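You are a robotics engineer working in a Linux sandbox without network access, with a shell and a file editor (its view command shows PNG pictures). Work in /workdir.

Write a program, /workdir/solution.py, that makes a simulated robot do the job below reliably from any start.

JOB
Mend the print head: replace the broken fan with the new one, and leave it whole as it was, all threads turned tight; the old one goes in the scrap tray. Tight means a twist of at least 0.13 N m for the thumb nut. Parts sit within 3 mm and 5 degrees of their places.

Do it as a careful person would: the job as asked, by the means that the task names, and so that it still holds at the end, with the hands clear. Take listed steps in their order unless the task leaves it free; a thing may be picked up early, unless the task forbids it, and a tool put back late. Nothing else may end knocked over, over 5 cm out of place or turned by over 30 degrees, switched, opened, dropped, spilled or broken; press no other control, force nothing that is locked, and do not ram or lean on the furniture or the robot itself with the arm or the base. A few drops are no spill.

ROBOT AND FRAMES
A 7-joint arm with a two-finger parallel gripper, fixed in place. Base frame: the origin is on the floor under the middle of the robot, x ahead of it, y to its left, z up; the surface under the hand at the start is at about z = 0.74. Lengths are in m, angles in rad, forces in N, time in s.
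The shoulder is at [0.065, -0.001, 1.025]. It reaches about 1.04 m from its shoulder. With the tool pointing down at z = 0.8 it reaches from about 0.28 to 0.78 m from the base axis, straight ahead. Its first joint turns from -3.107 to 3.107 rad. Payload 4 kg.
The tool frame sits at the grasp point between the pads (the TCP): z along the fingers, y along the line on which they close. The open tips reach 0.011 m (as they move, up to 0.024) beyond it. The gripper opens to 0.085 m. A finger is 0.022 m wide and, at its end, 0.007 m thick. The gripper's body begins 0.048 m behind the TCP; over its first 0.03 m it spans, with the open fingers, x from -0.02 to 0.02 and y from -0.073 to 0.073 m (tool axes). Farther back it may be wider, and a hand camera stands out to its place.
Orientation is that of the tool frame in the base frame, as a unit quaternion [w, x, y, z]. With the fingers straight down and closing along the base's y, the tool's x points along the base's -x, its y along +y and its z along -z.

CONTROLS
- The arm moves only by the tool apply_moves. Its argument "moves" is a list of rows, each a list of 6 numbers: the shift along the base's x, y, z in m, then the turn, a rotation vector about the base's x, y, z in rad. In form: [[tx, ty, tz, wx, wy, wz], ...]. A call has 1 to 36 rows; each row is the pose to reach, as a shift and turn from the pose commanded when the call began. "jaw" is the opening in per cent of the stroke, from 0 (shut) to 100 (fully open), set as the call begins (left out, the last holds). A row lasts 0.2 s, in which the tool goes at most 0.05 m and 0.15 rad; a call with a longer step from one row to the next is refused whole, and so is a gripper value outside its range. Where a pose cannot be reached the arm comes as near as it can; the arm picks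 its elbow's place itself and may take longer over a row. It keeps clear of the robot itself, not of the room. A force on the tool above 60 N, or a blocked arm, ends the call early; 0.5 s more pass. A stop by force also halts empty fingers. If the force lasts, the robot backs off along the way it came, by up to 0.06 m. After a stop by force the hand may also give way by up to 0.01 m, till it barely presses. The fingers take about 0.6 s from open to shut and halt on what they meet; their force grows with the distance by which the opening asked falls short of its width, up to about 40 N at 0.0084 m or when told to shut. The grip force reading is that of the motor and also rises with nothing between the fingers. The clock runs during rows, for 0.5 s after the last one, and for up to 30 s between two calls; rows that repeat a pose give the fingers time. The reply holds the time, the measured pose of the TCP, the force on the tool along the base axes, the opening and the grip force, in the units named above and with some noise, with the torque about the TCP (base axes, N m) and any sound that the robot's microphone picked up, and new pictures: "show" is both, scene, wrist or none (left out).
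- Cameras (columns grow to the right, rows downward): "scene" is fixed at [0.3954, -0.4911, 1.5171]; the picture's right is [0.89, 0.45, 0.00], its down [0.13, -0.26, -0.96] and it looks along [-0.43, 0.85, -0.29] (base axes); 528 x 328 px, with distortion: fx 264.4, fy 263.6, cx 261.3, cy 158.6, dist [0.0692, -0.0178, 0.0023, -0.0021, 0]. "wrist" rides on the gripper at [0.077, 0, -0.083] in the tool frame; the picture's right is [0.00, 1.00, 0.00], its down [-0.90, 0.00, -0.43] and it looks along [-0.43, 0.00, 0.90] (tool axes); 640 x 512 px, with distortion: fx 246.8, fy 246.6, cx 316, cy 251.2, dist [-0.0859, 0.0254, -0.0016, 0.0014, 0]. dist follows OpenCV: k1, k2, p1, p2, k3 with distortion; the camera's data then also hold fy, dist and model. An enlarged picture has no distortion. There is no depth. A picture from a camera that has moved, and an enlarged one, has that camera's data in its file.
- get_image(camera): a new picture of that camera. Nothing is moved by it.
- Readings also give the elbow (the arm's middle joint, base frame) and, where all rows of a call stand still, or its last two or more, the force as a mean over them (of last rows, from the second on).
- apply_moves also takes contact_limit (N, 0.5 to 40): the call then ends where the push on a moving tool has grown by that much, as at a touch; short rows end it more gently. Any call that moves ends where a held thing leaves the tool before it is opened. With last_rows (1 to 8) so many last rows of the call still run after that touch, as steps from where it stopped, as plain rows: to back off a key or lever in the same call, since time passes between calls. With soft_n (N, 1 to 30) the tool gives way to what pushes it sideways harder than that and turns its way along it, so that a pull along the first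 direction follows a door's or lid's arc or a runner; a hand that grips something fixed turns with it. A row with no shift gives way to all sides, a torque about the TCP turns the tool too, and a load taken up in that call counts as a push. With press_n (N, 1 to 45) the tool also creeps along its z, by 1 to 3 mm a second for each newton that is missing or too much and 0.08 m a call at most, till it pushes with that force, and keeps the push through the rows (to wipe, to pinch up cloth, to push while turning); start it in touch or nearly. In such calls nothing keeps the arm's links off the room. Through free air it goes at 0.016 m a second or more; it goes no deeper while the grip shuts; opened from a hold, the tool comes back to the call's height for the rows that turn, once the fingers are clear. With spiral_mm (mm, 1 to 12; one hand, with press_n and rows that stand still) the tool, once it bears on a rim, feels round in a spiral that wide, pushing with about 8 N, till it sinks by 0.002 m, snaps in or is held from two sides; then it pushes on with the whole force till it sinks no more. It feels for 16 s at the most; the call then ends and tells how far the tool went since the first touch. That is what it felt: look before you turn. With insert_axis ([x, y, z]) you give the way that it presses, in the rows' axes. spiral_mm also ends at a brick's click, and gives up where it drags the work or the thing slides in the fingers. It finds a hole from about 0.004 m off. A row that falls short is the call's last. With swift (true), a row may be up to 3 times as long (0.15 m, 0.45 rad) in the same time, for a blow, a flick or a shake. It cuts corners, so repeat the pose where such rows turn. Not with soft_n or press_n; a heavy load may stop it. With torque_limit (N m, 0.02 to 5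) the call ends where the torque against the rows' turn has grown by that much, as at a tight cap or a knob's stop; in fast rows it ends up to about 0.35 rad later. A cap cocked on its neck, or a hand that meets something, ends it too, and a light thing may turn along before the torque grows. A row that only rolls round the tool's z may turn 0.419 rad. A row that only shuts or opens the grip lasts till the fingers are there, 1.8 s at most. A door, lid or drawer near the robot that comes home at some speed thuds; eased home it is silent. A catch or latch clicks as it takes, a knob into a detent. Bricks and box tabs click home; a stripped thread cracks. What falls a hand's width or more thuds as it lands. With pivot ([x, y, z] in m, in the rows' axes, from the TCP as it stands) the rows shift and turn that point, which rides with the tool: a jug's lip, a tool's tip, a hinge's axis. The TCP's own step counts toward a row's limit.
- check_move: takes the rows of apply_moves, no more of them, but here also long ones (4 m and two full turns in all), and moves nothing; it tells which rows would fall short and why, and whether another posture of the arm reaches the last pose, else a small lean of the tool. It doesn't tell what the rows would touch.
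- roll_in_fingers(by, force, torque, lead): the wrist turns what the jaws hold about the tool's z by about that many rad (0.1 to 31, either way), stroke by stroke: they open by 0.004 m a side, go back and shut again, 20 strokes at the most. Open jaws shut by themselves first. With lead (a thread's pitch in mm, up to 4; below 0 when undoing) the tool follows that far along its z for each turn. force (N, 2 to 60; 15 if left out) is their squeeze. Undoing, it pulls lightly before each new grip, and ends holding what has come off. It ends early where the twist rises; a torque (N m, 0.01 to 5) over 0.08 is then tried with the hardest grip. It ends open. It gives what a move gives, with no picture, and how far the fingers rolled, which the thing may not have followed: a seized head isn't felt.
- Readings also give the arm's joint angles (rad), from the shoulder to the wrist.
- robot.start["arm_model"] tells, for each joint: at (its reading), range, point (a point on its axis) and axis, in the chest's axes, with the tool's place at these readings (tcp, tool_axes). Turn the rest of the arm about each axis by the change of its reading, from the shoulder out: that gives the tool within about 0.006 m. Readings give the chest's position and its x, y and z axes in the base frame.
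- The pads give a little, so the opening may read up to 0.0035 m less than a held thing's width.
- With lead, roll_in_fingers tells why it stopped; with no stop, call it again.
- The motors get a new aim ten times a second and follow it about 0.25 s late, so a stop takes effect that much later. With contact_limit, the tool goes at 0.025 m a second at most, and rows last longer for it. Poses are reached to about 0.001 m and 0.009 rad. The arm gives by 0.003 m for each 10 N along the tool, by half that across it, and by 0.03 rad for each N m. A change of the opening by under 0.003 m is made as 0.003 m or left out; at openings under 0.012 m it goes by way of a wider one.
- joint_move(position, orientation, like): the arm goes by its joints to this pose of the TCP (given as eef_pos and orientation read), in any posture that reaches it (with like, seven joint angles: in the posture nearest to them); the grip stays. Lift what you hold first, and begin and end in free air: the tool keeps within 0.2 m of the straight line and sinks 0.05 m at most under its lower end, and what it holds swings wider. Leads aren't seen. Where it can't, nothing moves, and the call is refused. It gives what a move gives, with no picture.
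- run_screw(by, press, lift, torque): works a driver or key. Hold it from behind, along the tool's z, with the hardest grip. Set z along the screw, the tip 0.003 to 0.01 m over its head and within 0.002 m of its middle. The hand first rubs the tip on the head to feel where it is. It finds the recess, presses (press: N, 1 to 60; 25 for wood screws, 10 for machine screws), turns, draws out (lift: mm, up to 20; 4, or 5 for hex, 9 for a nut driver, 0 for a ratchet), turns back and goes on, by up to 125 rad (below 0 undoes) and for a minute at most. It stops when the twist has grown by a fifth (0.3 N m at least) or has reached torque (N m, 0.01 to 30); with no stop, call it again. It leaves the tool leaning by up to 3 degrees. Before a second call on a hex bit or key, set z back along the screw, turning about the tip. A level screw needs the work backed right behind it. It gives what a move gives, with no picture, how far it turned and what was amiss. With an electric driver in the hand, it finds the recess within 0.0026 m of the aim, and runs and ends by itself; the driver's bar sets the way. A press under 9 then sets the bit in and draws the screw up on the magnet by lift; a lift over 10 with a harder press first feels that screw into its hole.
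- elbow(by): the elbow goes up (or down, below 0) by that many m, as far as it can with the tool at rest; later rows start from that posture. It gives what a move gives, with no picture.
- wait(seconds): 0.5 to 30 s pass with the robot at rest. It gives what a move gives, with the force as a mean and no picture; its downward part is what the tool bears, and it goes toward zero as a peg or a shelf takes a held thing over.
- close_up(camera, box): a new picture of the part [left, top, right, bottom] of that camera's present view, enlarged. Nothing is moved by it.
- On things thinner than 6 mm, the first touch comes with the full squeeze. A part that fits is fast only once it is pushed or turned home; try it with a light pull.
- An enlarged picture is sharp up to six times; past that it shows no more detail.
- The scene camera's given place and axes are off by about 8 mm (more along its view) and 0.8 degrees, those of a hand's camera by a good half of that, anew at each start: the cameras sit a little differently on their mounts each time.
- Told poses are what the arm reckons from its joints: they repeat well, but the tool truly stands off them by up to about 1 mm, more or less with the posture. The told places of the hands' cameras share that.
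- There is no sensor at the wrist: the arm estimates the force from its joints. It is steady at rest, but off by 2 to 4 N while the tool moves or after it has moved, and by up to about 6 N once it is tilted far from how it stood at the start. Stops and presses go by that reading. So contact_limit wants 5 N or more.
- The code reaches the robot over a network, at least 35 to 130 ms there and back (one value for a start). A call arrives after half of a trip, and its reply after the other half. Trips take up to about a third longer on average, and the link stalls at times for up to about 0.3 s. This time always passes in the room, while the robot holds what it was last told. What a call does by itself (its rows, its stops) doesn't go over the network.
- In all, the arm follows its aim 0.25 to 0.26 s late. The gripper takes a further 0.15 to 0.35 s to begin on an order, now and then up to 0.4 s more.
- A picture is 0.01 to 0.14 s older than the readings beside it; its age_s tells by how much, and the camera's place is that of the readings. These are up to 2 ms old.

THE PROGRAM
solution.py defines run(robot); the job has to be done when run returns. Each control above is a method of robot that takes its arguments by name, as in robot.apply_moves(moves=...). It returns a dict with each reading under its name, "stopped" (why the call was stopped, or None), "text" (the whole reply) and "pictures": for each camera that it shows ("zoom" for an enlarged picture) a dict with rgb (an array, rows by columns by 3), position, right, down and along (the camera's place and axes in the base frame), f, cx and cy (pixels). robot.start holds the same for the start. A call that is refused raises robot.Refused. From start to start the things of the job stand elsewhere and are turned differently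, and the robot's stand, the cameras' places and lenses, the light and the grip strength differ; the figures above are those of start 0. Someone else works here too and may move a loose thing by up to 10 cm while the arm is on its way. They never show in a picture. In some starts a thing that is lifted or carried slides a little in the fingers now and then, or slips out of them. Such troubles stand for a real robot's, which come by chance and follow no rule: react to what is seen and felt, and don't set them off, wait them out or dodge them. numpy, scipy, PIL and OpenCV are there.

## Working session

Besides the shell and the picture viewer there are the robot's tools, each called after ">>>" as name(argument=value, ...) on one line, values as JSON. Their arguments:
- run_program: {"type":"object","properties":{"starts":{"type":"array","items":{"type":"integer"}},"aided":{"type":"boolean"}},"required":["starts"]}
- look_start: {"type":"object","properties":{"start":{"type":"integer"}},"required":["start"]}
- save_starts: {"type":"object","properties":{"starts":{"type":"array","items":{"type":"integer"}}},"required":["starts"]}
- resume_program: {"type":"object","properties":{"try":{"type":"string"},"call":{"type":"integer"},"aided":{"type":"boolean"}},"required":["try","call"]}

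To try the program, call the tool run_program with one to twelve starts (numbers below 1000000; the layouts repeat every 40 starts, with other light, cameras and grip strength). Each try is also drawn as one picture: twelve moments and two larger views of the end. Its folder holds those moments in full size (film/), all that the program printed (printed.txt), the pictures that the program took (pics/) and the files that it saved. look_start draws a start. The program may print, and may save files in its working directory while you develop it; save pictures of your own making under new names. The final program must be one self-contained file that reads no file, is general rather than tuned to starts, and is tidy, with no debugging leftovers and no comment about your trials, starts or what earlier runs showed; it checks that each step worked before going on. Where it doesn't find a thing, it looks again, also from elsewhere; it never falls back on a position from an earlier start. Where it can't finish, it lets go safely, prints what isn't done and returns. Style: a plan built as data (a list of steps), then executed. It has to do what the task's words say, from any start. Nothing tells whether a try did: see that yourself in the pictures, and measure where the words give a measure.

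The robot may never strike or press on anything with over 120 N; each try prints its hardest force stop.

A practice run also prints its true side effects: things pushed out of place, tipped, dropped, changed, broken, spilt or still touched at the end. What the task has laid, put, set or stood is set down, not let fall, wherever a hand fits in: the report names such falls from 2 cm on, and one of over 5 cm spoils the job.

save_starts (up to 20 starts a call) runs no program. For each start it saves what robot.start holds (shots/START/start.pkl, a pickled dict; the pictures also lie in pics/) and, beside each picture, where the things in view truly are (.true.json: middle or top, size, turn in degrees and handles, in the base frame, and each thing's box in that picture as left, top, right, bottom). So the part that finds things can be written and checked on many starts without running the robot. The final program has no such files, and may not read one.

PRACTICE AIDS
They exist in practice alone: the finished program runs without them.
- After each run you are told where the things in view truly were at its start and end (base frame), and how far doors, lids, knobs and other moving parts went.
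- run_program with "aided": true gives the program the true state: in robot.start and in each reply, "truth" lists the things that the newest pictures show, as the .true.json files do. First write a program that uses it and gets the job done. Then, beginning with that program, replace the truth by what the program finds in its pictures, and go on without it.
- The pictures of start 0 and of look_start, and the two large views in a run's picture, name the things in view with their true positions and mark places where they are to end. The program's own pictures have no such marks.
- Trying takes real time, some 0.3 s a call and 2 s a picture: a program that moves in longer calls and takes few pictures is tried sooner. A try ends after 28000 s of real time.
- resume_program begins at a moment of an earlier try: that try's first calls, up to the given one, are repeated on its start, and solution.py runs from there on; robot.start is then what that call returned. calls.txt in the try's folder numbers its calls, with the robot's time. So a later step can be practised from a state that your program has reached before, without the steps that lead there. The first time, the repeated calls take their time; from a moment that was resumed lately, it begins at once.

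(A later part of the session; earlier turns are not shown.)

>>> run_program(starts=[57,61,64,65,66,67,68,69,70,71,161,105])

```text
start 57: the program ran to its end; ended at 988 s after 528 calls; force stops 0; side effects: none; picture: runs/047_start57/film.png
truly, at the start (base frame, m): new fan middle [0.225, 0.541, 0.747], turned -123.0 degrees; fan guard middle [0.551, 0.283, 0.807], turned -45.0 degrees; thumb nut middle [0.523, 0.283, 0.809], turned -45.0 degrees; thumb nut middle [0.58, 0.283, 0.809], turned -45.0 degrees; broken fan middle [0.551, 0.283, 0.791], turned -45.0 degrees; scrap tray top [0.343, 0.395, 0.744], turned -113.0 degrees
truly, at the end (base frame, m): new fan middle [0.552, 0.283, 0.791], turned -135.0 degrees; fan guard middle [0.552, 0.283, 0.807], turned -45.0 degrees; thumb nut middle [0.523, 0.283, 0.809], turned -115.0 degrees; thumb nut middle [0.58, 0.283, 0.809], turned -75.0 degrees; broken fan middle [0.344, 0.395, 0.751], turned -79.0 degrees; scrap tray top [0.344, 0.395, 0.744], turned -113.0 degrees; scrap tray middle [0.344, 0.395, 0.754], turned -113.0 degrees; print head leaflet middle [0.52, 0.666, 0.873], turned -37.0 degrees
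[528] The print head is mended.

start 61: the program ran to its end; ended at 996 s after 518 calls; force stops 0; side effects: none; picture: runs/047_start61/film.png
truly, at the start (base frame, m): new fan middle [0.359, 0.76, 0.747], turned -72.0 degrees; fan guard middle [0.551, 0.424, 0.807], turned -45.0 degrees; thumb nut middle [0.523, 0.424, 0.809], turned -45.0 degrees; thumb nut middle [0.58, 0.424, 0.809], turned -45.0 degrees; broken fan middle [0.551, 0.424, 0.791], turned -45.0 degrees; scrap tray top [0.401, 0.562, 0.744], turned 76.0 degrees
truly, at the end (base frame, m): new fan middle [0.552, 0.425, 0.791], turned -135.0 degrees; fan guard middle [0.552, 0.424, 0.807], turned -45.0 degrees; thumb nut middle [0.523, 0.424, 0.809], turned -32.0 degrees; thumb nut middle [0.58, 0.424, 0.809], turned 1.0 degrees; broken fan middle [0.402, 0.562, 0.751], turned 41.0 degrees; scrap tray top [0.401, 0.562, 0.744], turned 76.0 degrees; scrap tray middle [0.401, 0.562, 0.754], turned 76.0 degrees
[518] The print head is mended.

start 64: the program ran to its end; ended at 984 s after 499 calls; force stops 0; side effects: none; picture: runs/047_start64/film.png
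truly, at the start (base frame, m): new fan middle [0.493, 0.437, 0.747], turned 94.0 degrees; fan guard middle [0.622, 0.354, 0.807], turned -45.0 degrees; thumb nut middle [0.594, 0.354, 0.809], turned -45.0 degrees; thumb nut middle [0.65, 0.354, 0.809], turned -45.0 degrees; broken fan middle [0.622, 0.354, 0.791], turned -45.0 degrees; scrap tray top [0.452, 0.601, 0.744], turned -7.0 degrees
truly, at the end (base frame, m): new fan middle [0.622, 0.354, 0.791], turned 135.0 degrees; fan guard middle [0.622, 0.353, 0.807], turned -45.0 degrees; thumb nut middle [0.594, 0.354, 0.809], turned -179.0 degrees; thumb nut middle [0.65, 0.354, 0.809], turned -57.0 degrees; broken fan middle [0.451, 0.6, 0.751], turned -45.0 degrees; scrap tray top [0.452, 0.601, 0.744], turned -7.0 degrees; scrap tray middle [0.452, 0.601, 0.754], turned -7.0 degrees
[499] The print head is mended.

start 65: the program ran to its end; ended at 976 s after 521 calls; force stops 0; side effects: none; picture: runs/047_start65/film.png
truly, at the start (base frame, m): new fan middle [0.021, 0.6, 0.747], turned 162.0 degrees; fan guard middle [0.41, 0.354, 0.807], turned -45.0 degrees; thumb nut middle [0.382, 0.354, 0.809], turned -45.0 degrees; thumb nut middle [0.438, 0.354, 0.809], turned -45.0 degrees; broken fan middle [0.41, 0.354, 0.791], turned -45.0 degrees; scrap tray top [0.25, 0.463, 0.744], turned 66.0 degrees
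truly, at the end (base frame, m): new fan middle [0.41, 0.354, 0.791], turned 135.0 degrees; fan guard middle [0.411, 0.354, 0.807], turned -45.0 degrees; thumb nut middle [0.382, 0.354, 0.809], turned -52.0 degrees; thumb nut middle [0.438, 0.354, 0.809], turned -94.0 degrees; broken fan middle [0.249, 0.464, 0.751], turned -79.0 degrees; scrap tray top [0.25, 0.463, 0.744], turned 66.0 degrees; scrap tray middle [0.25, 0.463, 0.754], turned 66.0 degrees
[249] screw on the front thumb nut: stopped in row 5: the held thing left the tool; the commanded pose is now the measured one
[521] The print head is mended.

start 66: the program ran to its end; ended at 1004 s after 549 calls; force stops 0; side effects: none; picture: runs/047_start66/film.png
truly, at the start (base frame, m): new fan middle [0.217, 0.629, 0.747], turned -23.0 degrees; fan guard middle [0.516, 0.389, 0.807], turned -45.0 degrees; thumb nut middle [0.488, 0.389, 0.809], turned -45.0 degrees; thumb nut middle [0.544, 0.389, 0.809], turned -45.0 degrees; broken fan middle [0.516, 0.389, 0.791], turned -45.0 degrees; scrap tray top [0.41, 0.603, 0.744], turned 153.0 degrees
truly, at the end (base frame, m): new fan middle [0.515, 0.389, 0.791], turned -46.0 degrees; fan guard middle [0.516, 0.388, 0.807], turned -45.0 degrees; thumb nut middle [0.488, 0.389, 0.809], turned -140.0 degrees; thumb nut middle [0.544, 0.389, 0.809], turned -99.0 degrees; broken fan middle [0.411, 0.603, 0.751], turned -62.0 degrees; scrap tray top [0.41, 0.603, 0.744], turned 153.0 degrees; scrap tray middle [0.41, 0.603, 0.754], turned 153.0 degrees; print head leaflet middle [0.624, 0.669, 0.873], turned -45.0 degrees
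[328] screw on the rear thumb nut: the rear nut did not come up in the fingers
[549] The print head is mended.

start 67: the program ran to its end; ended at 922 s after 520 calls; force stops 0; side effects: none; picture: runs/047_start67/film.png
truly, at the start (base frame, m): new fan middle [0.217, 0.596, 0.747], turned 60.0 degrees; fan guard middle [0.481, 0.354, 0.807], turned -45.0 degrees; thumb nut middle [0.452, 0.354, 0.809], turned -45.0 degrees; thumb nut middle [0.509, 0.354, 0.809], turned -45.0 degrees; broken fan middle [0.481, 0.354, 0.791], turned -45.0 degrees; scrap tray top [0.328, 0.467, 0.744], turned 167.0 degrees; scrap tray middle [0.328, 0.467, 0.754], turned 167.0 degrees
truly, at the end (base frame, m): new fan middle [0.481, 0.354, 0.791], turned 45.0 degrees; fan guard middle [0.481, 0.353, 0.807], turned -45.0 degrees; thumb nut middle [0.452, 0.354, 0.809], turned -55.0 degrees; thumb nut middle [0.509, 0.354, 0.809], turned -27.0 degrees; broken fan middle [0.328, 0.466, 0.751], turned -45.0 degrees; scrap tray top [0.328, 0.467, 0.744], turned 167.0 degrees; scrap tray middle [0.328, 0.467, 0.754], turned 167.0 degrees; print head leaflet middle [0.474, 0.683, 0.873], turned -45.0 degrees
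[520] The print head is mended.

start 68: the program ran to its end; ended at 876 s after 447 calls; force stops 0; side effects: none; picture: runs/047_start68/film.png
truly, at the start (base frame, m): new fan middle [0.108, 0.536, 0.747], turned -159.0 degrees; fan guard middle [0.445, 0.318, 0.807], turned -45.0 degrees; thumb nut middle [0.417, 0.318, 0.809], turned -45.0 degrees; thumb nut middle [0.474, 0.318, 0.809], turned -45.0 degrees; broken fan middle [0.445, 0.318, 0.791], turned -45.0 degrees; scrap tray top [0.275, 0.517, 0.744], turned 19.0 degrees; scrap tray middle [0.275, 0.517, 0.754], turned 19.0 degrees
truly, at the end (base frame, m): new fan middle [0.108, 0.536, 0.747], turned -159.0 degrees; fan guard middle [0.445, 0.318, 0.807], turned -45.0 degrees; thumb nut middle [0.359, 0.404, 0.746], turned 105.0 degrees; thumb nut middle [0.585, 0.211, 0.746], turned -67.0 degrees; broken fan middle [0.445, 0.318, 0.791], turned -45.0 degrees; scrap tray top [0.275, 0.517, 0.744], turned 19.0 degrees; scrap tray middle [0.275, 0.517, 0.754], turned 19.0 degrees; print head leaflet middle [0.534, 0.622, 0.873], turned -51.0 degrees
[161] take off the rear thumb nut: the rear nut slipped out of the fingers
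[445] Stopped: the rear nut is not to be found.
[445] Not done: take off the rear thumb nut; take off the fan guard; put the broken fan in the scrap tray; put the new fan on the studs; put the fan guard back; screw on the front thumb nut; screw on the rear thumb nut; tighten the front thumb nut; tighten the rear thumb nut; check that the broken fan is in the tray; check the print head; take the hand away.

start 69: the program ran to its end; ended at 962 s after 521 calls; force stops 0; side effects: none; picture: runs/047_start69/film.png
truly, at the start (base frame, m): new fan middle [0.244, 0.54, 0.747], turned 48.0 degrees; fan guard middle [0.516, 0.248, 0.807], turned -45.0 degrees; thumb nut middle [0.488, 0.248, 0.809], turned -45.0 degrees; thumb nut middle [0.544, 0.248, 0.809], turned -45.0 degrees; broken fan middle [0.516, 0.248, 0.791], turned -45.0 degrees; scrap tray top [0.435, 0.43, 0.744], turned 113.0 degrees; scrap tray middle [0.435, 0.43, 0.754], turned 113.0 degrees
truly, at the end (base frame, m): new fan middle [0.517, 0.248, 0.791], turned 45.0 degrees; fan guard middle [0.517, 0.248, 0.807], turned -45.0 degrees; thumb nut middle [0.488, 0.248, 0.809], turned -22.0 degrees; thumb nut middle [0.544, 0.248, 0.809], turned -104.0 degrees; broken fan middle [0.435, 0.431, 0.751], turned -45.0 degrees; scrap tray top [0.435, 0.43, 0.744], turned 113.0 degrees; scrap tray middle [0.435, 0.43, 0.754], turned 113.0 degrees; print head leaflet middle [0.636, 0.534, 0.873], turned -38.0 degrees
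[521] The print head is mended.

start 70: the program ran to its end; ended at 976 s after 550 calls; force stops 0; side effects: none; picture: runs/047_start70/film.png
truly, at the start (base frame, m): new fan middle [0.124, 0.678, 0.747], turned 122.0 degrees; fan guard middle [0.445, 0.389, 0.807], turned -45.0 degrees; thumb nut middle [0.417, 0.389, 0.809], turned -45.0 degrees; thumb nut middle [0.474, 0.389, 0.809], turned -45.0 degrees; broken fan middle [0.445, 0.389, 0.791], turned -45.0 degrees; scrap tray top [0.208, 0.566, 0.744], turned 35.0 degrees
truly, at the end (base frame, m): new fan middle [0.446, 0.389, 0.791], turned 135.0 degrees; fan guard middle [0.446, 0.389, 0.807], turned -46.0 degrees; thumb nut middle [0.417, 0.389, 0.809], turned -40.0 degrees; thumb nut middle [0.474, 0.389, 0.809], turned 81.0 degrees; broken fan middle [0.208, 0.566, 0.751], turned -114.0 degrees; scrap tray top [0.208, 0.566, 0.744], turned 35.0 degrees; scrap tray middle [0.208, 0.566, 0.754], turned 35.0 degrees; print head leaflet middle [0.451, 0.73, 0.873], turned -43.0 degrees
[550] The print head is mended.

start 71: the program ran to its end; ended at 924 s after 470 calls; force stops 0; side effects: none; picture: runs/047_start71/film.png
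truly, at the start (base frame, m): new fan middle [0.286, 0.584, 0.747], turned -175.0 degrees; fan guard middle [0.587, 0.247, 0.807], turned -45.0 degrees; thumb nut middle [0.559, 0.247, 0.809], turned -45.0 degrees; thumb nut middle [0.615, 0.247, 0.809], turned -45.0 degrees; broken fan middle [0.587, 0.247, 0.791], turned -45.0 degrees; scrap tray top [0.38, 0.426, 0.744], turned -23.0 degrees; scrap tray middle [0.38, 0.426, 0.754], turned -23.0 degrees
truly, at the end (base frame, m): new fan middle [0.587, 0.248, 0.791], turned -135.0 degrees; fan guard middle [0.587, 0.247, 0.807], turned -46.0 degrees; thumb nut middle [0.559, 0.247, 0.809], turned 61.0 degrees; thumb nut middle [0.615, 0.247, 0.809], turned -135.0 degrees; broken fan middle [0.38, 0.426, 0.751], turned 7.0 degrees; scrap tray top [0.38, 0.426, 0.744], turned -23.0 degrees; scrap tray middle [0.38, 0.426, 0.754], turned -23.0 degrees; print head leaflet middle [0.679, 0.496, 0.873], turned -50.0 degrees
[470] The print head is mended.

start 161: the program ran to its end; ended at 979 s after 500 calls; force stops 0; side effects: none; picture: runs/047_start161/film.png
truly, at the start (base frame, m): new fan middle [0.288, 0.683, 0.747], turned 49.0 degrees; fan guard middle [0.587, 0.389, 0.807], turned -45.0 degrees; thumb nut middle [0.559, 0.389, 0.809], turned -45.0 degrees; thumb nut middle [0.615, 0.389, 0.809], turned -45.0 degrees; broken fan middle [0.587, 0.389, 0.791], turned -45.0 degrees; scrap tray top [0.397, 0.602, 0.744], turned 46.0 degrees
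truly, at the end (base frame, m): new fan middle [0.587, 0.39, 0.791], turned 45.0 degrees; fan guard middle [0.587, 0.388, 0.807], turned -46.0 degrees; thumb nut middle [0.559, 0.389, 0.809], turned -25.0 degrees; thumb nut middle [0.615, 0.389, 0.809], turned 156.0 degrees; broken fan middle [0.398, 0.604, 0.751], turned -96.0 degrees; scrap tray top [0.397, 0.602, 0.744], turned 46.0 degrees; scrap tray middle [0.397, 0.602, 0.754], turned 46.0 degrees; print head leaflet middle [0.592, 0.75, 0.873], turned -32.0 degrees
[500] The print head is mended.

start 105: the program ran to its end; ended at 915 s after 496 calls; force stops 0; side effects: none; picture: runs/047_start105/film.png
truly, at the start (base frame, m): new fan middle [0.021, 0.6, 0.747], turned 162.0 degrees; fan guard middle [0.41, 0.354, 0.807], turned -45.0 degrees; thumb nut middle [0.382, 0.354, 0.809], turned -45.0 degrees; thumb nut middle [0.438, 0.354, 0.809], turned -45.0 degrees; broken fan middle [0.41, 0.354, 0.791], turned -45.0 degrees; scrap tray top [0.25, 0.463, 0.744], turned 66.0 degrees; scrap tray middle [0.25, 0.463, 0.754], turned 66.0 degrees
truly, at the end (base frame, m): new fan middle [0.411, 0.354, 0.791], turned 135.0 degrees; fan guard middle [0.411, 0.354, 0.807], turned -45.0 degrees; thumb nut middle [0.382, 0.354, 0.809], turned -65.0 degrees; thumb nut middle [0.438, 0.354, 0.809], turned -129.0 degrees; broken fan middle [0.251, 0.464, 0.751], turned -79.0 degrees; scrap tray top [0.25, 0.463, 0.744], turned 66.0 degrees; scrap tray middle [0.25, 0.463, 0.754], turned 66.0 degrees
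[496] The print head is mended.
```

```bash
cd /workdir; python3 dev/ev.py 047_start68 140 230 | cut -c1-200 | head -120; sed -n 1,330p src/c_job.py
```

```text
##### 047_start68
161 >> take off the rear thumb nut: the rear nut slipped out of the fingers 
165  glimpse v020 NUT at [-256.4 -46.4 20.8] share=0.67 merit=11 [-265.2 -49.3 24.9] yaw=71.1 tilt=121.3 
166  glimpse v021 NUT at [-382. -93.8 21.8] share=0.56 merit=11 [-379.8 -95.7 16. ] yaw=50.3 tilt=27.6 
167  glimpse v022 NUT at [-331.3 -10.9 18.7] share=0.62 merit=6 [-324.6 -9.5 15.8] yaw=53.0 tilt=59.5 
168  glimpse v023 NUT at [-361.7 -73.1 8.4] share=0.43 merit=2 [-364.3 -72.4 2.8] yaw=46.7 tilt=16.4 
169  glimpse v024 NUT at [-383.8 -99.1 21.8] share=0.53 merit=9 [-380.6 -95.6 15.5] yaw=48.8 tilt=25.4 
170  glimpse v025 NUT at [-398.9 -90.6 21.8] share=0.56 merit=7 [-393.8 -89.5 16.2] yaw=53.9 tilt=44.3 
171  glimpse v026 NUT at [-400.5 -75.4 21.8] share=0.47 merit=3 [-404.7 -84.3 26.6] yaw=-72.0 tilt=135.2 
172  glimpse v027 NUT at [-375.6 -103.5 7.4] share=0.71 merit=10 [-375.6 -104.1 4.4] yaw=37.3 tilt=50.7 
177  examine [20, 28, 29] NUT share=0.32 merit=-1 [-249.7 -46.1 20.7] yaw=12.9 tilt=71.5 centre=[-243.3 -49.3 23.1] | truth [] 
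183  examine [21, 30, 31] NUT share=0.51 merit=10 [-393.8 -105. 13.5] yaw=97.5 tilt=104.7 centre=[-393.5 -97.8 11.6] | truth [] 
189  examine [27, 32, 33] NUT share=0.07 merit=1 [-390.3 -113.5 1.6] yaw=50.6 tilt=76.0 centre=[-386. -107.6 3.4] | truth [] 
192  glimpse v035 NUT at [11.2 -10.5 70.3] share=0.65 merit=13 [18.9 -0.3 68.4] yaw=-7.7 tilt=90.1 
193  glimpse v036 NUT at [10.9 5.9 70.3] share=0.71 merit=13 [19.3 0.3 67.2] yaw=-3.1 tilt=89.3 
194  glimpse v037 NUT at [-8.4 -14.9 70.3] share=0.38 merit=6 [-16. -9.2 68.9] yaw=39.2 tilt=85.0 
195  glimpse v038 NUT at [11.2 -7. 70.3] share=0.24 merit=3 [22.5 2.4 75.8] yaw=-10.6 tilt=109.6 
196  glimpse v039 NUT at [-10.2 -9.5 70.3] share=0.36 merit=4 [-12.8 -12.1 69.3] yaw=56.5 tilt=83.8 
197  glimpse v040 NUT at [-19.1 -154.1 7.5] share=0.50 merit=5 [-20.4 -156. 12.6] yaw=109.6 tilt=123.2 
198  glimpse v041 NUT at [-59.8 -152. 7.5] share=0.43 merit=1 [-68.9 -156. 12.3] yaw=125.5 tilt=126.3 
204  examine [35, 42, 43] NUT share=0.37 merit=9 [19.6 0.5 63.5] yaw=3.5 tilt=84.7 centre=[12.1 0.7 64.2] | truth [] 
210  examine [36, 44, 45] NUT share=0.44 merit=14 [19.6 -1.7 57.8] yaw=11.8 tilt=75.8 centre=[12.3 -1. 59.7] | truth [] 
213  glimpse v047 NUT at [-406.9 -86.9 21.3] share=0.58 merit=10 [-401. -88.5 16.8] yaw=49.5 tilt=50.2 
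214  glimpse v048 NUT at [-34.4 -23.2 30.8] share=0.27 merit=3 [-30. -19.2 20. ] yaw=43.5 tilt=26.0 
215  glimpse v049 NUT at [-389.8 -97.3 21.3] share=0.53 merit=8 [-392. -97. 17.3] yaw=6.5 tilt=75.4 
216  glimpse v050 NUT at [-403.4 -90.5 21.3] share=0.53 merit=7 [-401.8 -88.6 16.2] yaw=49.2 tilt=49.8 
217  glimpse v051 NUT at [-360.9 -71.8 13.2] share=0.43 merit=1 [-364.3 -66.5 9.9] yaw=62.6 tilt=50.3 
218  glimpse v052 NUT at [-282.4 90.3 20.2] share=0.68 merit=10 [-279.5 82.9 17.6] yaw=35.3 tilt=62.6 
219  glimpse v053 NUT at [-330.8 -10.3 17.8] share=0.51 merit=6 [-325.9 -6.5 13.7] yaw=21.0 tilt=65.0 
224  examine [52, 54, 55] NUT share=0.07 merit=-4 [-285.7 86.5 -7.1] yaw=45.8 tilt=19.9 centre=[-287.6 88.2 -0. ] | truth [] 
229  examine [47, 56, 57] NUT share=0.56 merit=15 [-420.4 -91.9 3.9] yaw=37.9 tilt=39.7 centre=[-415.7 -91.7 9.7] | truth [] 


# --------------------------------------------------------------- the parts

STUD_TOP = 70.7 * MM
THREAD_START = 67.3 * MM
STROKE = np.radians(80)
STROKE_LEAD = 0.8 * MM * STROKE / (2 * np.pi)
NUT_RIDGES = 10
JAW_SLACK = 8 * MM
PITCHES = np.arange(-8, 15) / 10
SURE = 0.6

# A way to grip a part: the frame between the pads, with y along their closing; the width there;
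# points of the face that a pad bears on; how far the fingertips go past the frame; the level in
# the part that they stay over, if any; and whether the part can go on the studs when gripped so.
Hold = namedtuple("Hold", "frame width face bite flange proper")
Grasp = namedtuple("Grasp", "hand hold")


def holds(height, size, bite, turns, flange=None, roll=0.0, proper=True):
    length, width, depth = np.array(size) * MM
    face = grid(np.linspace(-0.5, 0.5, 11) * length, [0], np.linspace(-0.5, 0.5, 3) * depth)
    return [Hold(Pose.of(0, 0, height * MM, turn, 0, roll), width, face, bite * MM,
                 flange and flange * MM, proper) for turn in turns]


SIDES = QUARTER * np.arange(4)
NUT_HOLDS = [*holds(8.5, (0, 19.4, 9), 6.5, np.arange(24) * np.pi / 12),
             *holds(6.5, (9, 13, 9), 6.5, [0], roll=QUARTER, proper=False),
             *holds(6.5, (9, 13, 9), 6.5, [0], roll=-QUARTER, proper=False)]
GUARD_HOLDS = [*holds(10.3, (0, 14.5, 11), 5, SIDES + QUARTER / 2, flange=5.3),
               *holds(2, (44, 50.8, 0), 6, SIDES, proper=False)]
FAN_HOLDS = holds(7.5, (44, 50, 11), 5.5, SIDES)
# Ways to shift a grasp, across the fingers and upward, where its usual place is cramped.
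LEEWAYS = grid([0, -5 * MM, 5 * MM], [0], [0, 3 * MM, 6 * MM])
NUT_OPENING = NUT_HOLDS[0].width + JAW_SLACK


class Part:
    """A loose thing: how it is gripped, where it belongs, and where it was last seen.

    turn is the hand's yaw to the head while it takes the part off or puts it on.
    """

    def __init__(self, name, shape, boxes, ways=(), turn=0.0, seat=(0, 0, 0)):
        self.name, self.shape, self.boxes, self.holds, self.turn = name, shape, boxes, ways, turn
        self.seat = Pose.of(*np.array(seat) * MM)
        self.corners = np.vstack([piece.corners for piece in shape.pieces])
        self.pose, self.missing, self.tumbled = None, True, False
        self.balks = 0

    def place(self, pose):
        self.pose, self.missing = pose, False
        self.tumbled = pose.tilt > 0.15

    def lose(self, pose):
        self.pose, self.missing, self.tumbled = pose, True, True

    def bottom(self, pose):
        return pose(self.corners)[:, 2].min()


class Scene:
    """What is known of the bench, the head and the loose parts."""

    def __init__(self):
        self.head = self.bench = None
        self.held = self.hold = self.grip = None
        self.parts = {part.name: part for part in (
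            Part("front nut", NUT, NUT_BOXES, NUT_HOLDS, QUARTER, (-20, -20, 63)),
            Part("rear nut", NUT, NUT_BOXES, NUT_HOLDS, QUARTER, (20, 20, 63)),
            Part("guard", GUARD, GUARD_BOXES, GUARD_HOLDS, QUARTER / 2, (0, 0, 59)),
            Part("broken fan", OLD_FAN, FAN_BOXES, FAN_HOLDS, QUARTER, (0, 0, 44)),
            Part("new fan", NEW_FAN, FAN_BOXES, FAN_HOLDS, QUARTER, (0, 0, 44)),
            Part("scrap tray", TRAY, TRAY_BOXES))}
        self.tray = self.parts["scrap tray"]

    def seat(self, part):
        return self.head * part.seat

    def lift(self, part):
        """How high a part stands over its seat."""
        return part.pose.p[2] - self.seat(part).p[2]

    def on_studs(self, part):
        return (part is not self.held and not part.missing and not part.tumbled
                and apart(part.pose.p, self.seat(part).p) < 3 * MM)

    def seated(self, part):
        return self.on_studs(part) and -3 * MM < self.lift(part) < 1.5 * MM

    def in_tray(self, part):
        if part is self.held or part.missing or self.tray.missing:
            return False
        corners = self.tray.pose.local(part.pose(part.corners))
        return (abs(corners) < np.array([62, 52, 30]) * MM).all()

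    def others(self, part):
        return [other for other in self.parts.values()
                if other not in (part, self.held) and not other.missing]

    def solids(self, part=None):
        """Everything on the bench but a part, as poses with boxes."""
        loose = [(other.pose, other.boxes) for other in self.others(part)]
        return [(self.head, HEAD_BOXES), *loose]

    def headroom(self, points):
        """How far points have to rise to pass safely over everything."""
        skyline = np.full(len(points), self.head.p[2] + 33 * MM)
        for pose, boxes in self.solids():
            for corners in pose(box_points(boxes, 2)).reshape(-1, 8, 3):
                middle = corners.mean(0)
                aside = apart(points, middle) - apart(corners, middle).max() - 10 * MM
                skyline = np.maximum(skyline, corners[:, 2].max() + 10 * MM - aside.clip(0))
        return max(0.0, (skyline - points[:, 2]).max())

    def clearance(self, points, part, floor):
        """How near points come to anything but a part that rises over a floor."""
        distances = [self.bench.read(self.bench.headway, points) + 0.4 * (points[:, 2] - floor)]
        for pose, boxes in self.solids(part):
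            tall = pose(box_points(boxes, 2))[:, 2].reshape(-1, 8).max(1) > floor + 2 * MM
            distances += list(gaps(boxes[tall], pose.local(points)))
        return np.min(distances)

    def rests(self, part, pose):
        """Whether a part at a pose would neither hang in the air nor be sunk in something."""
        def gap(points):
            return min(points[:, 2].min() - self.head.p[2], *(
                gaps(boxes, other.local(points)).min() for other, boxes in self.solids(part)))

        return gap(pose(box_points(part.boxes))) < 4 * MM and gap(pose(part.corners)) > -4 * MM

    def landing(self, part, eye, point):
        """The first place on the line of sight to a point at which a part could rest."""
        line = np.linspace(point, eye, 300)
        feet = line - UP * part.shape.centre[2]
        solid = np.any([gaps(boxes, pose.local(feet)).min(0) < 0
                        for pose, boxes in self.solids(part)], axis=0)
        return line[np.flatnonzero(solid).max(initial=0)]

    def could_lie(self, part, eye, point):
        """Whether a point is on the bench, and the part's twin is not in line with it."""
        sight = (point - eye) / np.linalg.norm(point - eye)
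        ring = point + 1.8 * part.shape.radius * np.array(
            [direction(k * np.pi / 8) for k in range(16)])
        on_bench = (self.bench.read(self.bench.inland, point) > 0
                    or self.bench.read(self.bench.bare, ring).mean() > 0.4)
        twins = [np.linalg.norm(np.cross(other.pose(other.shape.centre) - eye, sight))
                 for other in self.others(part) if other.boxes is part.boxes]
        return on_bench and all(offset > 0.8 * part.shape.radius for offset in twins)

    def free_spot(self, part, elbow_room, shoulder, reach):
        """The bare place within reach that is nearest to the head and has room round a part."""
        bench = self.bench
        points, room = bench.points[bench.bare.ravel()], bench.room[bench.bare]
        for other in self.others(part):
            room = np.minimum(room, apart(points, other.pose.p) - 1.2 * other.shape.radius)
        lack = (part.shape.radius + elbow_room - room).clip(0)
        exposure = (0.09 - bench.inland[bench.bare]).clip(0)
        stretch = (apart(points, shoulder) - reach).clip(0)
        return points[np.argmin(apart(points, self.head.p) + 20 * (lack + stretch) + 3 * exposure)]


class Lookout(Scene):
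    """Moves the hand over the bench and finds the things on it."""

    def __init__(self, robot):
        super().__init__()
        self.robot = robot
        self.arm = Arm(robot)
        self.eye = Eye(robot, self.arm)
        self.jaw_offsets = [0.0]

    def work_yaw(self, turn, period=np.pi):
        """The easiest yaw of the hand that stands at that turn to the head."""
        return nearest(self.head.yaw + turn, self.arm.easy_yaw(self.head.p), period)

    def bulk(self, opening=None):
        """Points of the hand, and of what it holds, in the hand's frame."""
        points = [hand_points(self.arm.width), hand_points(opening or self.arm.width)]
        return np.vstack(points + ([self.grip(box_points(self.held.boxes))] if self.held else []))

    def travel(self, goal, opening=None):
        """Goes to a pose by a way that clears the head and whatever lies on the bench."""
        self.arm.unflip()
        self.arm.keep_elbow_up()
        start, end = self.arm.aim, self.arm.state(goal)
        count = max(apart(start[:3], end[:3]) / 0.024, abs(end - start)[3:].max() / 0.25)
        way = np.array([self.arm.eased(state) for state in np.linspace(start, end, 2 + int(count))])
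        if self.head:
            bulk = self.bulk(opening)
            way[:, 2] += [self.headroom(pose_at(state)(bulk)) for state in way]
        self.arm.fly([*way, end], step=0.035 if self.held else 0.045, opening=opening)
        self.check_hold()

    def look_at(self, point, height, yaw=None, ahead=0.04, pitch=0.0):
        """Goes to where the camera has a point in plain view."""
        yaw = self.arm.easy_yaw(point) if yaw is None else yaw
        pose = self.arm.leaned(Pose.of(*point, yaw, pitch) * Pose.of(ahead, 0, height), point)
        opening = None if self.held else 0.085
        if self.head:
            pose = pose.raised(self.headroom(pose(self.bulk(opening))))
        self.travel(pose, opening)

    def load(self):
        """The held part as something that blocks the camera's sight."""
        if not self.held:
            return []
        return [(self.arm.hand * self.grip, self.held.boxes + np.tile([-5 * MM, 5 * MM], 3))]

    def check_hold(self):
        if self.held and self.arm.width < self.hold.width / 3:
            raise Trouble(f"the {self.held.name} slipped out of the fingers")

    # ---- the head and the bench

    def sight_head(self, guess, slack):
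        """The head's pose in an enlarged picture, or None, and that picture."""
        blockers = [(guess, HEAD_BOXES[2:]), (guess, STACK_BOXES)]
        view = self.eye.zoom(guess(HEAD.centre), HEAD.radius, blockers)
        turns = [guess.turned(UP * angle, guess.p) for angle in spread(3 * slack, 0.03)]
        start = seek(view, HEAD, turns, flat_grid(slack, search_step(HEAD) / 2))
        match = fit([view], HEAD, start, STANDING)
        return (match.pose if match.share > SURE else None), view

    def find_head(self):
        """Sweeps the bench, keeping out from under the mast at the robot's left."""
        foot = np.r_[self.arm.shoulder[:2], BENCH_HEIGHT]
        points = [foot + reach * direction(bearing) for reach in (0.52, 0.6)
                  for bearing in (1.0, 0.5, 0.0, -0.5, -1.0)]
        for point in sorted(points, key=lambda point: apart(point, self.arm.hand.p)):
            self.look_at(point, 0.34)
            view = self.eye.wide()
            ground = np.median(view.image, axis=(0, 1))
            places = blobs(view, HEAD, BENCH_HEIGHT + HEAD.centre[2], ground)
            for guess in candidates(view, HEAD, places[:12])[:3]:
                self.head, _ = self.sight_head(guess, 0.012)
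                if self.head:
                    self.look_at(self.head.p, 0.34)
                    self.bench = Bench(self.head, [view, self.eye.wide()], self.arm.shoulder)
                    return
        raise Failure("the print head is not to be found")

    def measure_head(self):
        """Looks at the head from all round, which tells its pose and the camera's mount."""
        sightings = []
        for turn, height, ahead, pitch in ((0, 0.18, 0.03, 0), (1.5, 0.13, 0.03, 0),
                                           (0.8, 0.12, 0.05, 0), (0, 0.13, 0.02, 0.3),
                                           (-0.8, 0.12, 0.05, 0), (-1.5, 0.14, 0.04, -0.2)):
            for part in self.parts.values():
                if part.holds and part.name != "new fan":
                    part.place(self.seat(part))
            self.look_at(self.head.p, height, self.work_yaw(0, QUARTER) + turn, ahead, pitch)
            pose, view = self.sight_head(self.head, 0.014 if len(sightings) < 2 else 0.007)
            if pose:
                sightings.append((view.told, view.camera.inverse() * pose))
                self.head, error = self.eye.calibrate(sightings, pose)
        if len(sightings) < 5 or error > 1.2 * MM:
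            raise Trouble("the views of the head do not agree")

    def map_bench(self, wanted=()):
        views = []
        for middle in self.bench.halves():
            self.look_at(middle, 0.3)
            views.append(self.eye.wide(self.load()))
            for part in wanted:
                if part.missing:
                    self.spot_upright(part, views[-1])
        self.bench = Bench(self.head, views, self.arm.shoulder)

    def survey(self, *names):
        wanted = [self.parts[name] for name in names]
        self.map_bench(wanted)
        for part in wanted:
            self.find(part)

    # ---- parts whose place is roughly known

    def measure(self, part, guess, slack):
        """A part's pose near a guess from an enlarged picture, or None if it isn't there."""
        shape = part.shape
        centre = guess(shape.centre)
        blockers = self.load() + (self.solids(part) if part.tumbled else [])
        view = self.eye.zoom(centre, 1.3 * shape.radius + slack + 8 * MM, blockers)
        angles = headings(shape) - headings(shape)[len(headings(shape)) // 2]
        turns = [guess.turned(UP * angle, centre) for angle in angles]
        found = seek(view, shape, turns, flat_grid(slack, search_step(shape) / 2))
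        match = best_fit(view, shape, [(1.0, guess), (0.9, found)], LYING)
        return match.pose if match.share > SURE else None

    def measure_on_studs(self, part):
        """The pose of a part that is on the studs, at whatever height, or None if it isn't."""
        shape = part.shape
        guess = Pose.of(*self.seat(part).p[:2], part.pose.p[2], part.pose.yaw)
        view = self.eye.zoom(guess(shape.centre), 1.3 * shape.radius + 12 * MM)
        start = seek(view, shape, [guess], grid([0], [0], spread(6 * MM, MM)))
        match = fit([view], shape, start, SEATED if shape.symmetry else THREADED)
        return match.pose.upright() if match.share > SURE and match.pose.tilt < 0.1 else None

    def confirm(self, part, slack=9 * MM):
        """Measures a part afresh from where the hand is. Tells if it is still there."""
        mounted = self.on_studs(part)
        pose = self.measure_on_studs(part) if mounted else self.measure(part, part.pose, slack)
        if pose:
            part.place(pose)
        elif mounted:
            part.lose(part.pose)
        else:
            part.missing = True
        return not part.missing

    def measure_grip(self):
        """Measures how the held part sits in the fingers. Tells if it could be made out."""
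        shape, hand = self.held.shape, self.arm.hand
        guess, tips = hand * self.grip, hand([0, 0, -0.018])
        view = self.eye.zoom(guess(shape.centre) - UP * 3 * MM, 1.3 * shape.radius + 12 * MM)
        swings = spread(0.3, 0.06) if shape.symmetry else [0.0]
        spins = spread(0.12, 0.12) if shape is GUARD else [0.0]
        poses = [guess.turned(guess.R[:, 2] * spin, guess.p).turned(hand.R[:, 1] * swing, tips)
                 for swing in swings for spin in spins]
        starts = [(1.0, guess)]
        for trust, slack in ((0.95, 0.0), (0.8, 6 * MM)):
            shifts = grid(spread(slack, 1.5 * MM), [0], np.arange(-12, 8) * MM) @ hand.R.T
            starts.append((trust, seek(view, shape, poses, shifts)))
        match = best_fit(view, shape, starts, HELD, hand.R)
        if match.share > SURE:
            self.grip = hand.inverse() * match.pose
            self.jaw_offsets.append(self.grip(shape.centre)[1])
        return match.share > SURE
```

View /workdir/runs/047_start68/film.png

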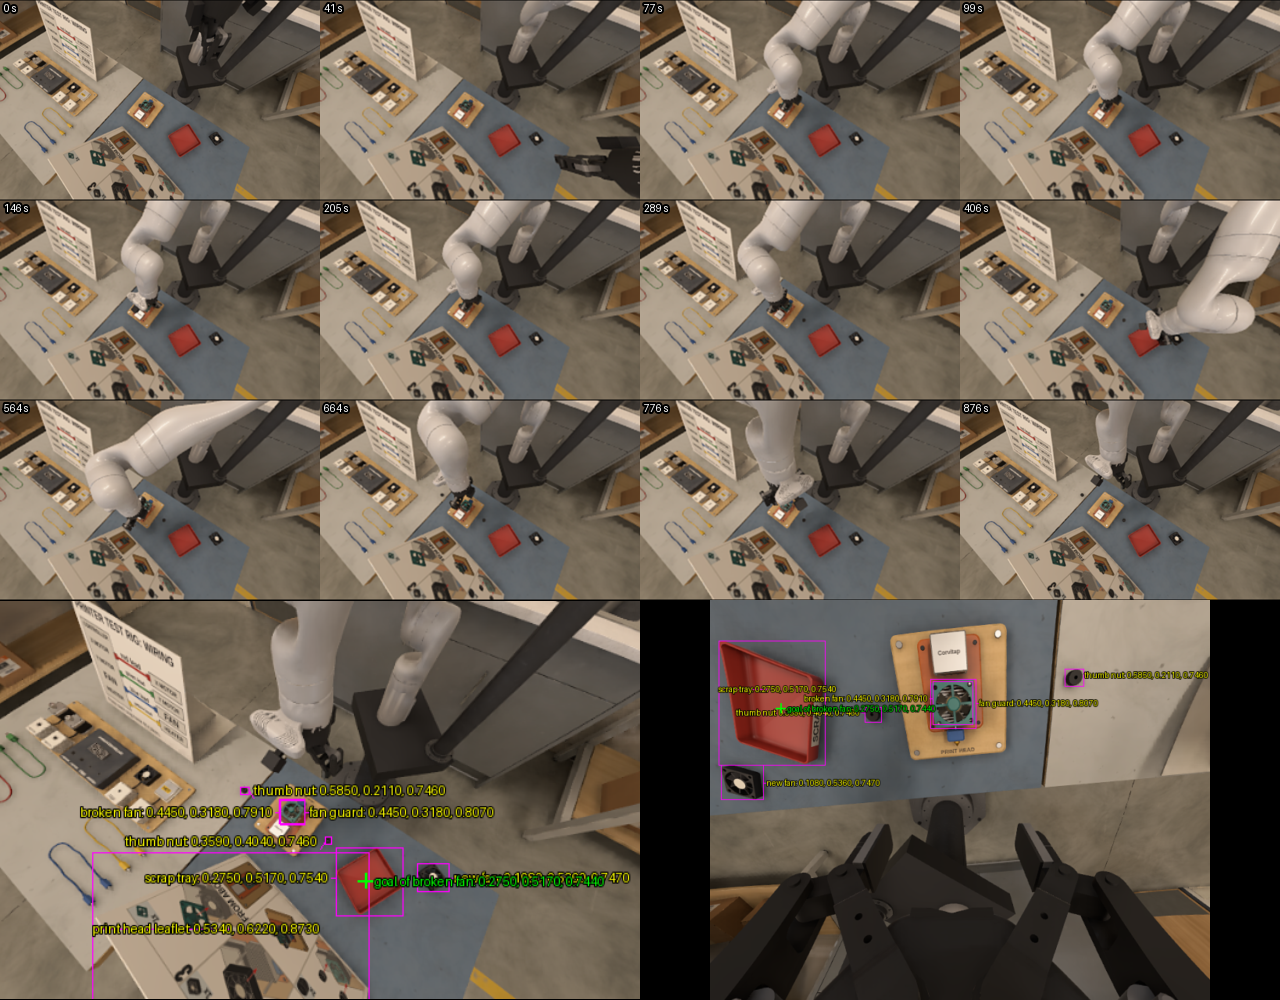

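```bash
cd /workdir; python3 dev/brief.py runs/047_start68 150 165 | cut -c1-220 | head -50; sed -n 330,560p src/c_job.py
```

```text
 #150 366s n=8 d=[-0.1 -0. 2.2] {jaw: 0.0} -> [20.9 19.4 93.7] w=19.2 F=[-0.3, -3.2, -4.5] Tz=-0.02 j3=-0.2 j5=0.1 j6=0.9 j7=-0.1 
 #151 369s n=8 d=[0.1 0. -2. ] {jaw: np.float64(32.235)} -> [19.4 20.6 93.2] w=28.0 F=[-1.1, 0.3, -1.3] Tz=0.08 j3=0.2 j5=-0.2 j6=0.9 j7=-1.2 
 #152 371s n=8 d=[-0.1 -0. 2.2] {jaw: 0.0} -> [20.9 19.8 93.4] w=19.5 F=[0.4, -2.8, -4.4] Tz=0.1 j3=-0.2 j5=0.1 j6=0.9 j7=-0.0 
 #153 375s n=8 d=[0.1 0. -2. ] {jaw: np.float64(32.235)} -> [19.7 19.7 93.4] w=27.5 F=[-0.1, -2.0, -0.3] Tz=-0.04 j3=0.2 j5=-0.2 j6=0.9 j7=-1.2 
 #154 377s n=8 d=[-0.1 -0. 2.2] {jaw: 0.0} -> [20.9 19.3 94.2] w=20.0 F=[0.8, -3.6, -4.7] Tz=0.03 j3=-0.2 j5=0.1 j6=0.9 j7=-0.1 
 #155 380s n=8 d=[0.1 0. -2. ] {jaw: np.float64(32.235)} -> [19.5 20.4 94.2] w=27.5 F=[0.0, 0.0, 0.0] Tz=0.0 j3=0.2 j5=-0.2 j6=0.9 j7=-1.2 
 #156 383s n=8 d=[-0.1 -0. 2.2] {jaw: 0.0} -> [21. 19.4 94.2] w=19.5 F=[-0.4, -3.2, -4.9] Tz=-0.05 j3=-0.2 j5=0.1 j6=0.9 j7=-0.1 
 #157 386s n=8 d=[0.1 0. -2. ] {jaw: np.float64(32.235)} -> [20. 20.4 94.5] w=27.5 F=[-0.7, -1.0, 0.5] Tz=-0.04 j3=0.2 j5=-0.2 j6=0.9 j7=-1.2 
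 #158 389s n=8 d=[-0.1 -0. 2.2] {jaw: 0.0} -> [20.7 19.8 95.6] w=19.2 F=[-1.0, -1.8, -1.2] Tz=-0.09 j3=-0.2 j5=0.1 j6=0.9 j7=-0.1 
 #159 392s n=8 d=[0.1 0. -2. ] {jaw: np.float64(32.235)} -> [20. 20.6 93.9] w=27.2 F=[-0.7, -0.3, -0.7] Tz=0.04 j3=0.2 j5=-0.2 j6=0.9 j7=-1.2 
 #160 394s n=8 d=[-0.1 -0. 2.2] {jaw: 0.0} -> [20.4 20.1 96.7] w=0.0 F=[-1.4, -0.8, -0.9] Tz=0.07 j3=-0.2 j5=0.1 j6=0.9 j7=-0.1 
 #161 396s n=4 d=[0. 0. 12.] {cl: 12} -> [20.5 20.4 108.6] w=0.0 F=[-1.0, -0.8, -0.6] Tz=-0.08 j3=-0.2 j5=0.1 j6=0.9 j7=-0.1 
>> take off the rear thumb nut: the rear nut slipped out of the fingers
 #162 398s n=7 d=[-0. -0. 20.] {cl: 15} -> [19.5 20.1 129.1] w=0.0 F=[-0.2, -0.9, -1.0] Tz=0.04 j3=-0.2 j5=0.1 j6=1.0 j7=-0.1 
 #163 399s n=5 d=[-30.6 -25. 91.9] {jaw: 100.0} -> [15.3 -19.2 221.3] w=84.8 F=[0.1, -1.5, -1.0] Tz=0.1 j3=-0.2 j5=0.1 j6=1.2 j7=-0.1 
 glimpse v020 NUT at [-256.4 -46.4 20.8] share=0.67 merit=11 [-265.2 -49.3 24.9] yaw=71.1 tilt=121.3
        return match.share > SURE

    # ---- parts whose place is not known

    def places(self, part, view):
        """Places of a wide picture at which a part may be."""
        level = self.head.p[2] + part.shape.centre[2]
        places = blobs(view, part.shape, level, self.bench.mat)
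        if part.tumbled:
            places = [self.landing(part, view.camera.p, place) for place in places]
        return [place for place in places if self.could_lie(part, view.camera.p, place)]

    def spot_upright(self, part, view):
        for guess in candidates(view, part.shape, self.places(part, view)[:24])[:3]:
            pose = self.measure(part, guess, 6 * MM)
            if pose:
                part.place(pose)
                return

    def spot_tumbled(self, part, view):
        shape, places, glimpses = part.shape, self.places(part, view)[:24], []
        likely = [pose(shape.centre) for pose in candidates(view, shape, places)[:3]]
        likely += [place for place in places[:5]
                   if all(apart(place, other) > 0.3 * shape.radius for other in likely)]
        for place in likely:
            close = self.eye.zoom(place, 1.5 * shape.radius + 15 * MM, self.solids(part))
            glimpses.append((close, glimpse(close, shape, place)))
        for close, matches in sorted(glimpses, key=lambda entry: -entry[1][0].merit)[:3]:
            if part.missing and matches[0].share > 0.5:
                self.examine(part, close, [match.pose for match in matches])

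    def examine(self, part, view, poses):
        """Tells from further views in which of the poses, and how high, a part lies."""
        def credit(match):
            resting = 1 if self.rests(part, match.pose) else 0.6
            return match.merit * resting + 4 * (match.pose.tilt < 0.1)

        shape, views = part.shape, [view]
        centre = poses[0](shape.centre)
        for turn in (-1.3, 1.3):
            self.look_at(centre, 0.08, self.arm.easy_yaw(centre) + turn, ahead=0)
            views.append(self.eye.zoom(centre, 1.5 * shape.radius + 15 * MM, self.solids(part)))
        match = max(triangulate(views, shape, poses), key=credit)
        if 0.45 < match.share < 0.8:
            match = max([match, *rummage(views, shape, match.pose(shape.centre))], key=credit)
        centre = match.pose(shape.centre)
        if (match.share > SURE and match.merit > 0.38 * usual_samples(shape)
                and self.could_lie(part, centre + UP, centre)):
            part.place(settled(match.pose, shape, self.head.p[2]))

    def lookouts(self, part):
        """Where to look for a part (point, height, turn), starting at its last place."""
        if part.pose is not None:
            for height, turn in ((0.22, 0), (0.17, 1.2)):
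                yield np.r_[part.pose.p[:2], self.head.p[2]], height, turn
        for turn in (0, -1.2, 1.2):
            for middle in self.bench.halves():
                yield middle, 0.26, turn
            yield self.head.p, 0.17, turn

    def find(self, part):
        """Searches the bench for a part if it is missing."""
        for point, height, turn in self.lookouts(part):
            if not part.missing:
                return
            self.look_at(point, height, self.arm.easy_yaw(point) + turn)
            view = self.eye.wide(self.load())
            if part.tumbled:
                self.spot_tumbled(part, view)
            else:
                self.spot_upright(part, view)
                part.tumbled = part.missing and part is not self.tray
        if part.missing:
            raise Failure(f"the {part.name} is not to be found")


class Handler(Lookout):
    """Picks parts up, however they lie, and sets them down."""

    def __init__(self, robot):
        super().__init__(robot)
        self.shunned = []

    def gripping(self, pose, hold, pitch=0.0):
        """The hand's pose for a hold on a part, with the fingers closing level or nearly so."""
        frame = pose * hold.frame
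        roll = np.arcsin(np.clip(frame.R[2, 1], -1, 1))
        offset = Pose.of(0, -np.median(self.jaw_offsets), tip_depth(hold.width) - hold.bite)
        return Pose.of(*frame.p, frame.yaw, 0, roll) * Pose.of(pitch=pitch) * offset

    def drawbacks(self, part, hand, points, floor):
        """What speaks against a pose of the open hand at a part, apart from the pitch."""
        room = self.clearance(hand(points), part, floor)
        detour = abs(nearest(hand.yaw - self.work_yaw(part.turn), 0))
        failures = sum(apart(hand.p, old.p) < 0.015 and np.trace(hand.R.T @ old.R) > 2.8
                       for old in self.shunned)
        return (np.interp(room / MM, [-4, 0, 1.5, 4, 15], [20, 6, 1.2, 0.3, 0])
                + 0.03 * detour + 1.5 * failures)

    def grasps(self, part):
        """The feasible grasps of a lying part, each with the cost of setting the part upright."""
        pose, floor = part.pose, part.bottom(part.pose)
        for hold in part.holds:
            square = self.gripping(pose, hold)
            if abs(square.R[2, 1]) > 0.45:
                continue
            ahead, aside, up = pose.R[:, 2] @ square.R
            lean = np.arctan2(ahead, up)
            points = hand_points(hold.width + JAW_SLACK)
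            for pitch in (*PITCHES, np.clip(lean, PITCHES[0], PITCHES[-1])):
                hand = start = self.gripping(pose, hold, pitch)
                if hold.flange:
                    sunk = hold.flange - pose.local(hand(points))[:, 2].min()
                    hand = hand.shifted(pose.R[:, 2] * max(sunk, 0))
                hand = hand.raised(max(floor + 2 * MM - hand(points)[:, 2].min(), 0))
                shallow = np.linalg.norm(hand.p - start.p)
                outcomes = (lean - pitch + PITCHES + np.pi) % (2 * np.pi) - np.pi
                left = np.hypot(abs(outcomes).min(), aside)
                regrip = not hold.proper or abs(lean - pitch) + abs(aside) > 0.1
                cost = 0.5 * regrip + 2 * left + 0.2 * abs(pitch) + abs(square.R[2, 1])
                for leeway in LEEWAYS if self.arm.reaches(hand) else ():
                    moved = hand.shifted(direction(hand.yaw) * leeway[0] + UP * leeway[2])
                    x, _, z = moved.local((pose * hold.frame)(hold.face)).T
                    if ((abs(x) < 8 * MM) & (z + tip_depth(hold.width) > 3.5 * MM)).any():
                        yield cost + 40 * (shallow + 2 * abs(leeway).sum()), Grasp(moved, hold)

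    def best_grasp(self, part):
        if self.on_studs(part):
            yaw = self.work_yaw(part.turn)
            hold = part.holds[0]
            pose = Pose.of(*part.pose.p, yaw - hold.frame.yaw)
            if part.shape.symmetry:
                pose = Pose.of(*pose.p, nearest(part.pose.yaw, pose.yaw, QUARTER))
            return Grasp(self.gripping(pose, hold), hold)
        best, least = None, 20.0
        for cost, grasp in sorted(self.grasps(part), key=lambda entry: entry[0]):
            if cost < least:
                points = hand_points(grasp.hold.width + JAW_SLACK)
                cost += self.drawbacks(part, grasp.hand, points, part.bottom(part.pose))
            if cost < least:
                best, least = grasp, cost
        if best is None:
            raise Failure(f"the fingers cannot get at the {part.name}")
        return best

    def approach(self, part):
        """Brings the open hand over a part and measures it from there. Returns the grasp."""
        for _ in range(5):
            self.find(part)
            planned, hold = self.best_grasp(part)
            self.travel(planned.backed(HOVER), hold.width + JAW_SLACK)
            grip = part.pose.inverse() * planned
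            if self.confirm(part):
                hand = part.pose * grip
                if apart(hand.p, planned.p) < 4 * MM and np.trace(hand.R.T @ planned.R) > 2.97:
                    return Grasp(hand, hold)
        raise Trouble(f"the {part.name} is not where it was seen")

    def straddle(self, part, hand):
        """Lowers the open fingers round a part."""
        self.shunned.append(hand)
        self.arm.settle(hand.backed(0.02))
        touched = self.arm.feel(-hand.R[:, 2] * 0.02, 8, step=0.005)
        if touched and hand.local(self.arm.hand.p)[2] > 2.5 * MM:
            if part.tumbled:
                part.lose(part.pose)
            raise Trouble(f"the fingers met something on the way to the {part.name}")
        self.shunned.pop()

    def pick_up(self, part):
        hand, hold = self.approach(part)
        if part.shape is NUT and self.on_studs(part):
            self.unscrew(part)
            return
        height = 0.01 + (STUD_TOP - self.head.local(part.pose.p)[2] if self.on_studs(part) else 0)
        self.straddle(part, hand)
        self.arm.jaw(0)
        for _ in range(2):
            # Closing centres the part but may wedge it askew; it rights itself as the jaws ease.
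            self.arm.jaw(self.arm.width + 4 * MM)
            self.arm.jaw(0)
            if self.arm.width < hold.width + 0.8 * MM:
                break
        self.held, self.hold, self.grip = part, hold, self.arm.hand.inverse() * part.pose
        if abs(self.arm.width - hold.width) > 3 * MM or self.arm.feel(UP * max(height, 0.01), 20):
            self.shunned.append(hand)
            self.let_go(part.pose)
            part.lose(part.pose)
            raise Trouble(f"the {part.name} did not come up in the fingers")
        self.check_hold()

    def well_held(self):
        """Whether the held part is gripped the way it has to be for the studs."""
        ridden_up = self.grip.p[2] + tip_depth(self.hold.width) > 2 * MM
        return self.hold.proper and self.grip.tilt < 0.12 and not ridden_up

    def take(self, part):
        """Gets a part squarely into the hand, setting it down and gripping it anew as needed."""
        for _ in range(5):
            if self.held is not part:
                self.pick_up(part)
            if self.well_held():
                return
            self.park()
        raise Trouble(f"the {part.name} does not come upright")

    def let_go(self, pose):
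        """Opens the fingers and draws them off the held part, which is at the pose."""
        part, self.held = self.held, None
        if pose.tilt < (0.5 if part.shape.symmetry else 0.2):
            part.place(Pose.of(*pose(part.shape.centre)[:2], part.bottom(pose), pose.yaw))
        else:
            part.lose(pose)
        self.arm.jaw(max(self.arm.width, self.hold.width) + JAW_SLACK)
        self.arm.shift(self.arm.hand.R[:, 2] * HOVER)

    def putting(self, point):
        """The hand's pose that brings the held part down on a point as upright as can be."""
        part, best, least = self.held, None, np.inf
        points = hand_points(self.hold.width + JAW_SLACK)
        level = np.clip(-np.arctan2(self.grip.R[0, 2], self.grip.R[2, 2]), PITCHES[0], PITCHES[-1])
        for pitch in (level, *PITCHES):
            for turn in spread(2.1, 0.3):
                hand = Pose.of(yaw=self.work_yaw(part.turn) + turn, pitch=pitch)
                pose = hand * self.grip
                lowest = min(part.bottom(pose), hand(points)[:, 2].min() - MM)
                hand = hand.shifted(point - [*pose(part.shape.centre)[:2], lowest])
                cost = 2 * pose.tilt + 0.1 * abs(pitch) + 40 * (part.bottom(pose) - lowest)
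                if cost < least and self.arm.reaches(hand):
                    cost += self.drawbacks(part, hand, points, point[2])
                    if cost < least:
```

```bash
cd /workdir; grep -n "class Bench" -A75 src/a_vision.py; grep -n "def blobs" -A32 src/a_vision.py
```

```text
451:def blobs(view, shape, level, ground):
452-    """Places at a height where a patch of a shape's colour and size stands out from the ground."""
453-    cell = max(2.5 * MM, shape.radius / 10)
454-    points = flat_grid(0.6, cell) + [*view.camera.p[:2], level]
455-    seen = view.sees(points).reshape(len(spread(0.6, cell)), -1)
456-    colours = view.colours(view.project(points)) - ground
457-
458-    def mean(values, radius):
459-        weight, total = (cv2.GaussianBlur(m.astype(np.float32), (0, 0), radius / cell)
460-                         for m in (seen, values.reshape(seen.shape) * seen))
461-        return total / (weight + 0.02)
462-
463-    places, strengths = [], []
464-    for cue in shape.cues:
465-        excess = (colours @ cue).clip(0)
466-        response = (mean(excess, 0.55 * shape.radius) - mean(excess, 1.4 * shape.radius)) * seen
467-        peaks = response == ndimage.maximum_filter(response, int(1.5 * shape.radius / cell))
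468-        peaks &= response > 0.02
469-        places += list(points[peaks.ravel()])
470-        strengths += list(response[peaks])
471-    return [places[k] for k in np.argsort(strengths)[::-1][:60]]
472-
473-
474-def candidates(view, shape, places):
475-    """Rough upright poses of a shape at places of a picture, the most likely first."""
476-    shifts = flat_grid(0.55 * shape.radius, search_step(shape))
477-    found = [ranked([view], shape, attitudes(shape, place), shifts)[0] for place in places]
478-    return [pose for score, pose in sorted(found, key=lambda entry: -entry[0]) if score > 0.1]
479-
480-
481-def glimpse(view, shape, place):
482-    """The ways in which a shape may lie near a place of one picture, the best match first."""
483-    shifts = flat_grid(0.3 * shape.radius + 4 * MM, search_step(shape))
```

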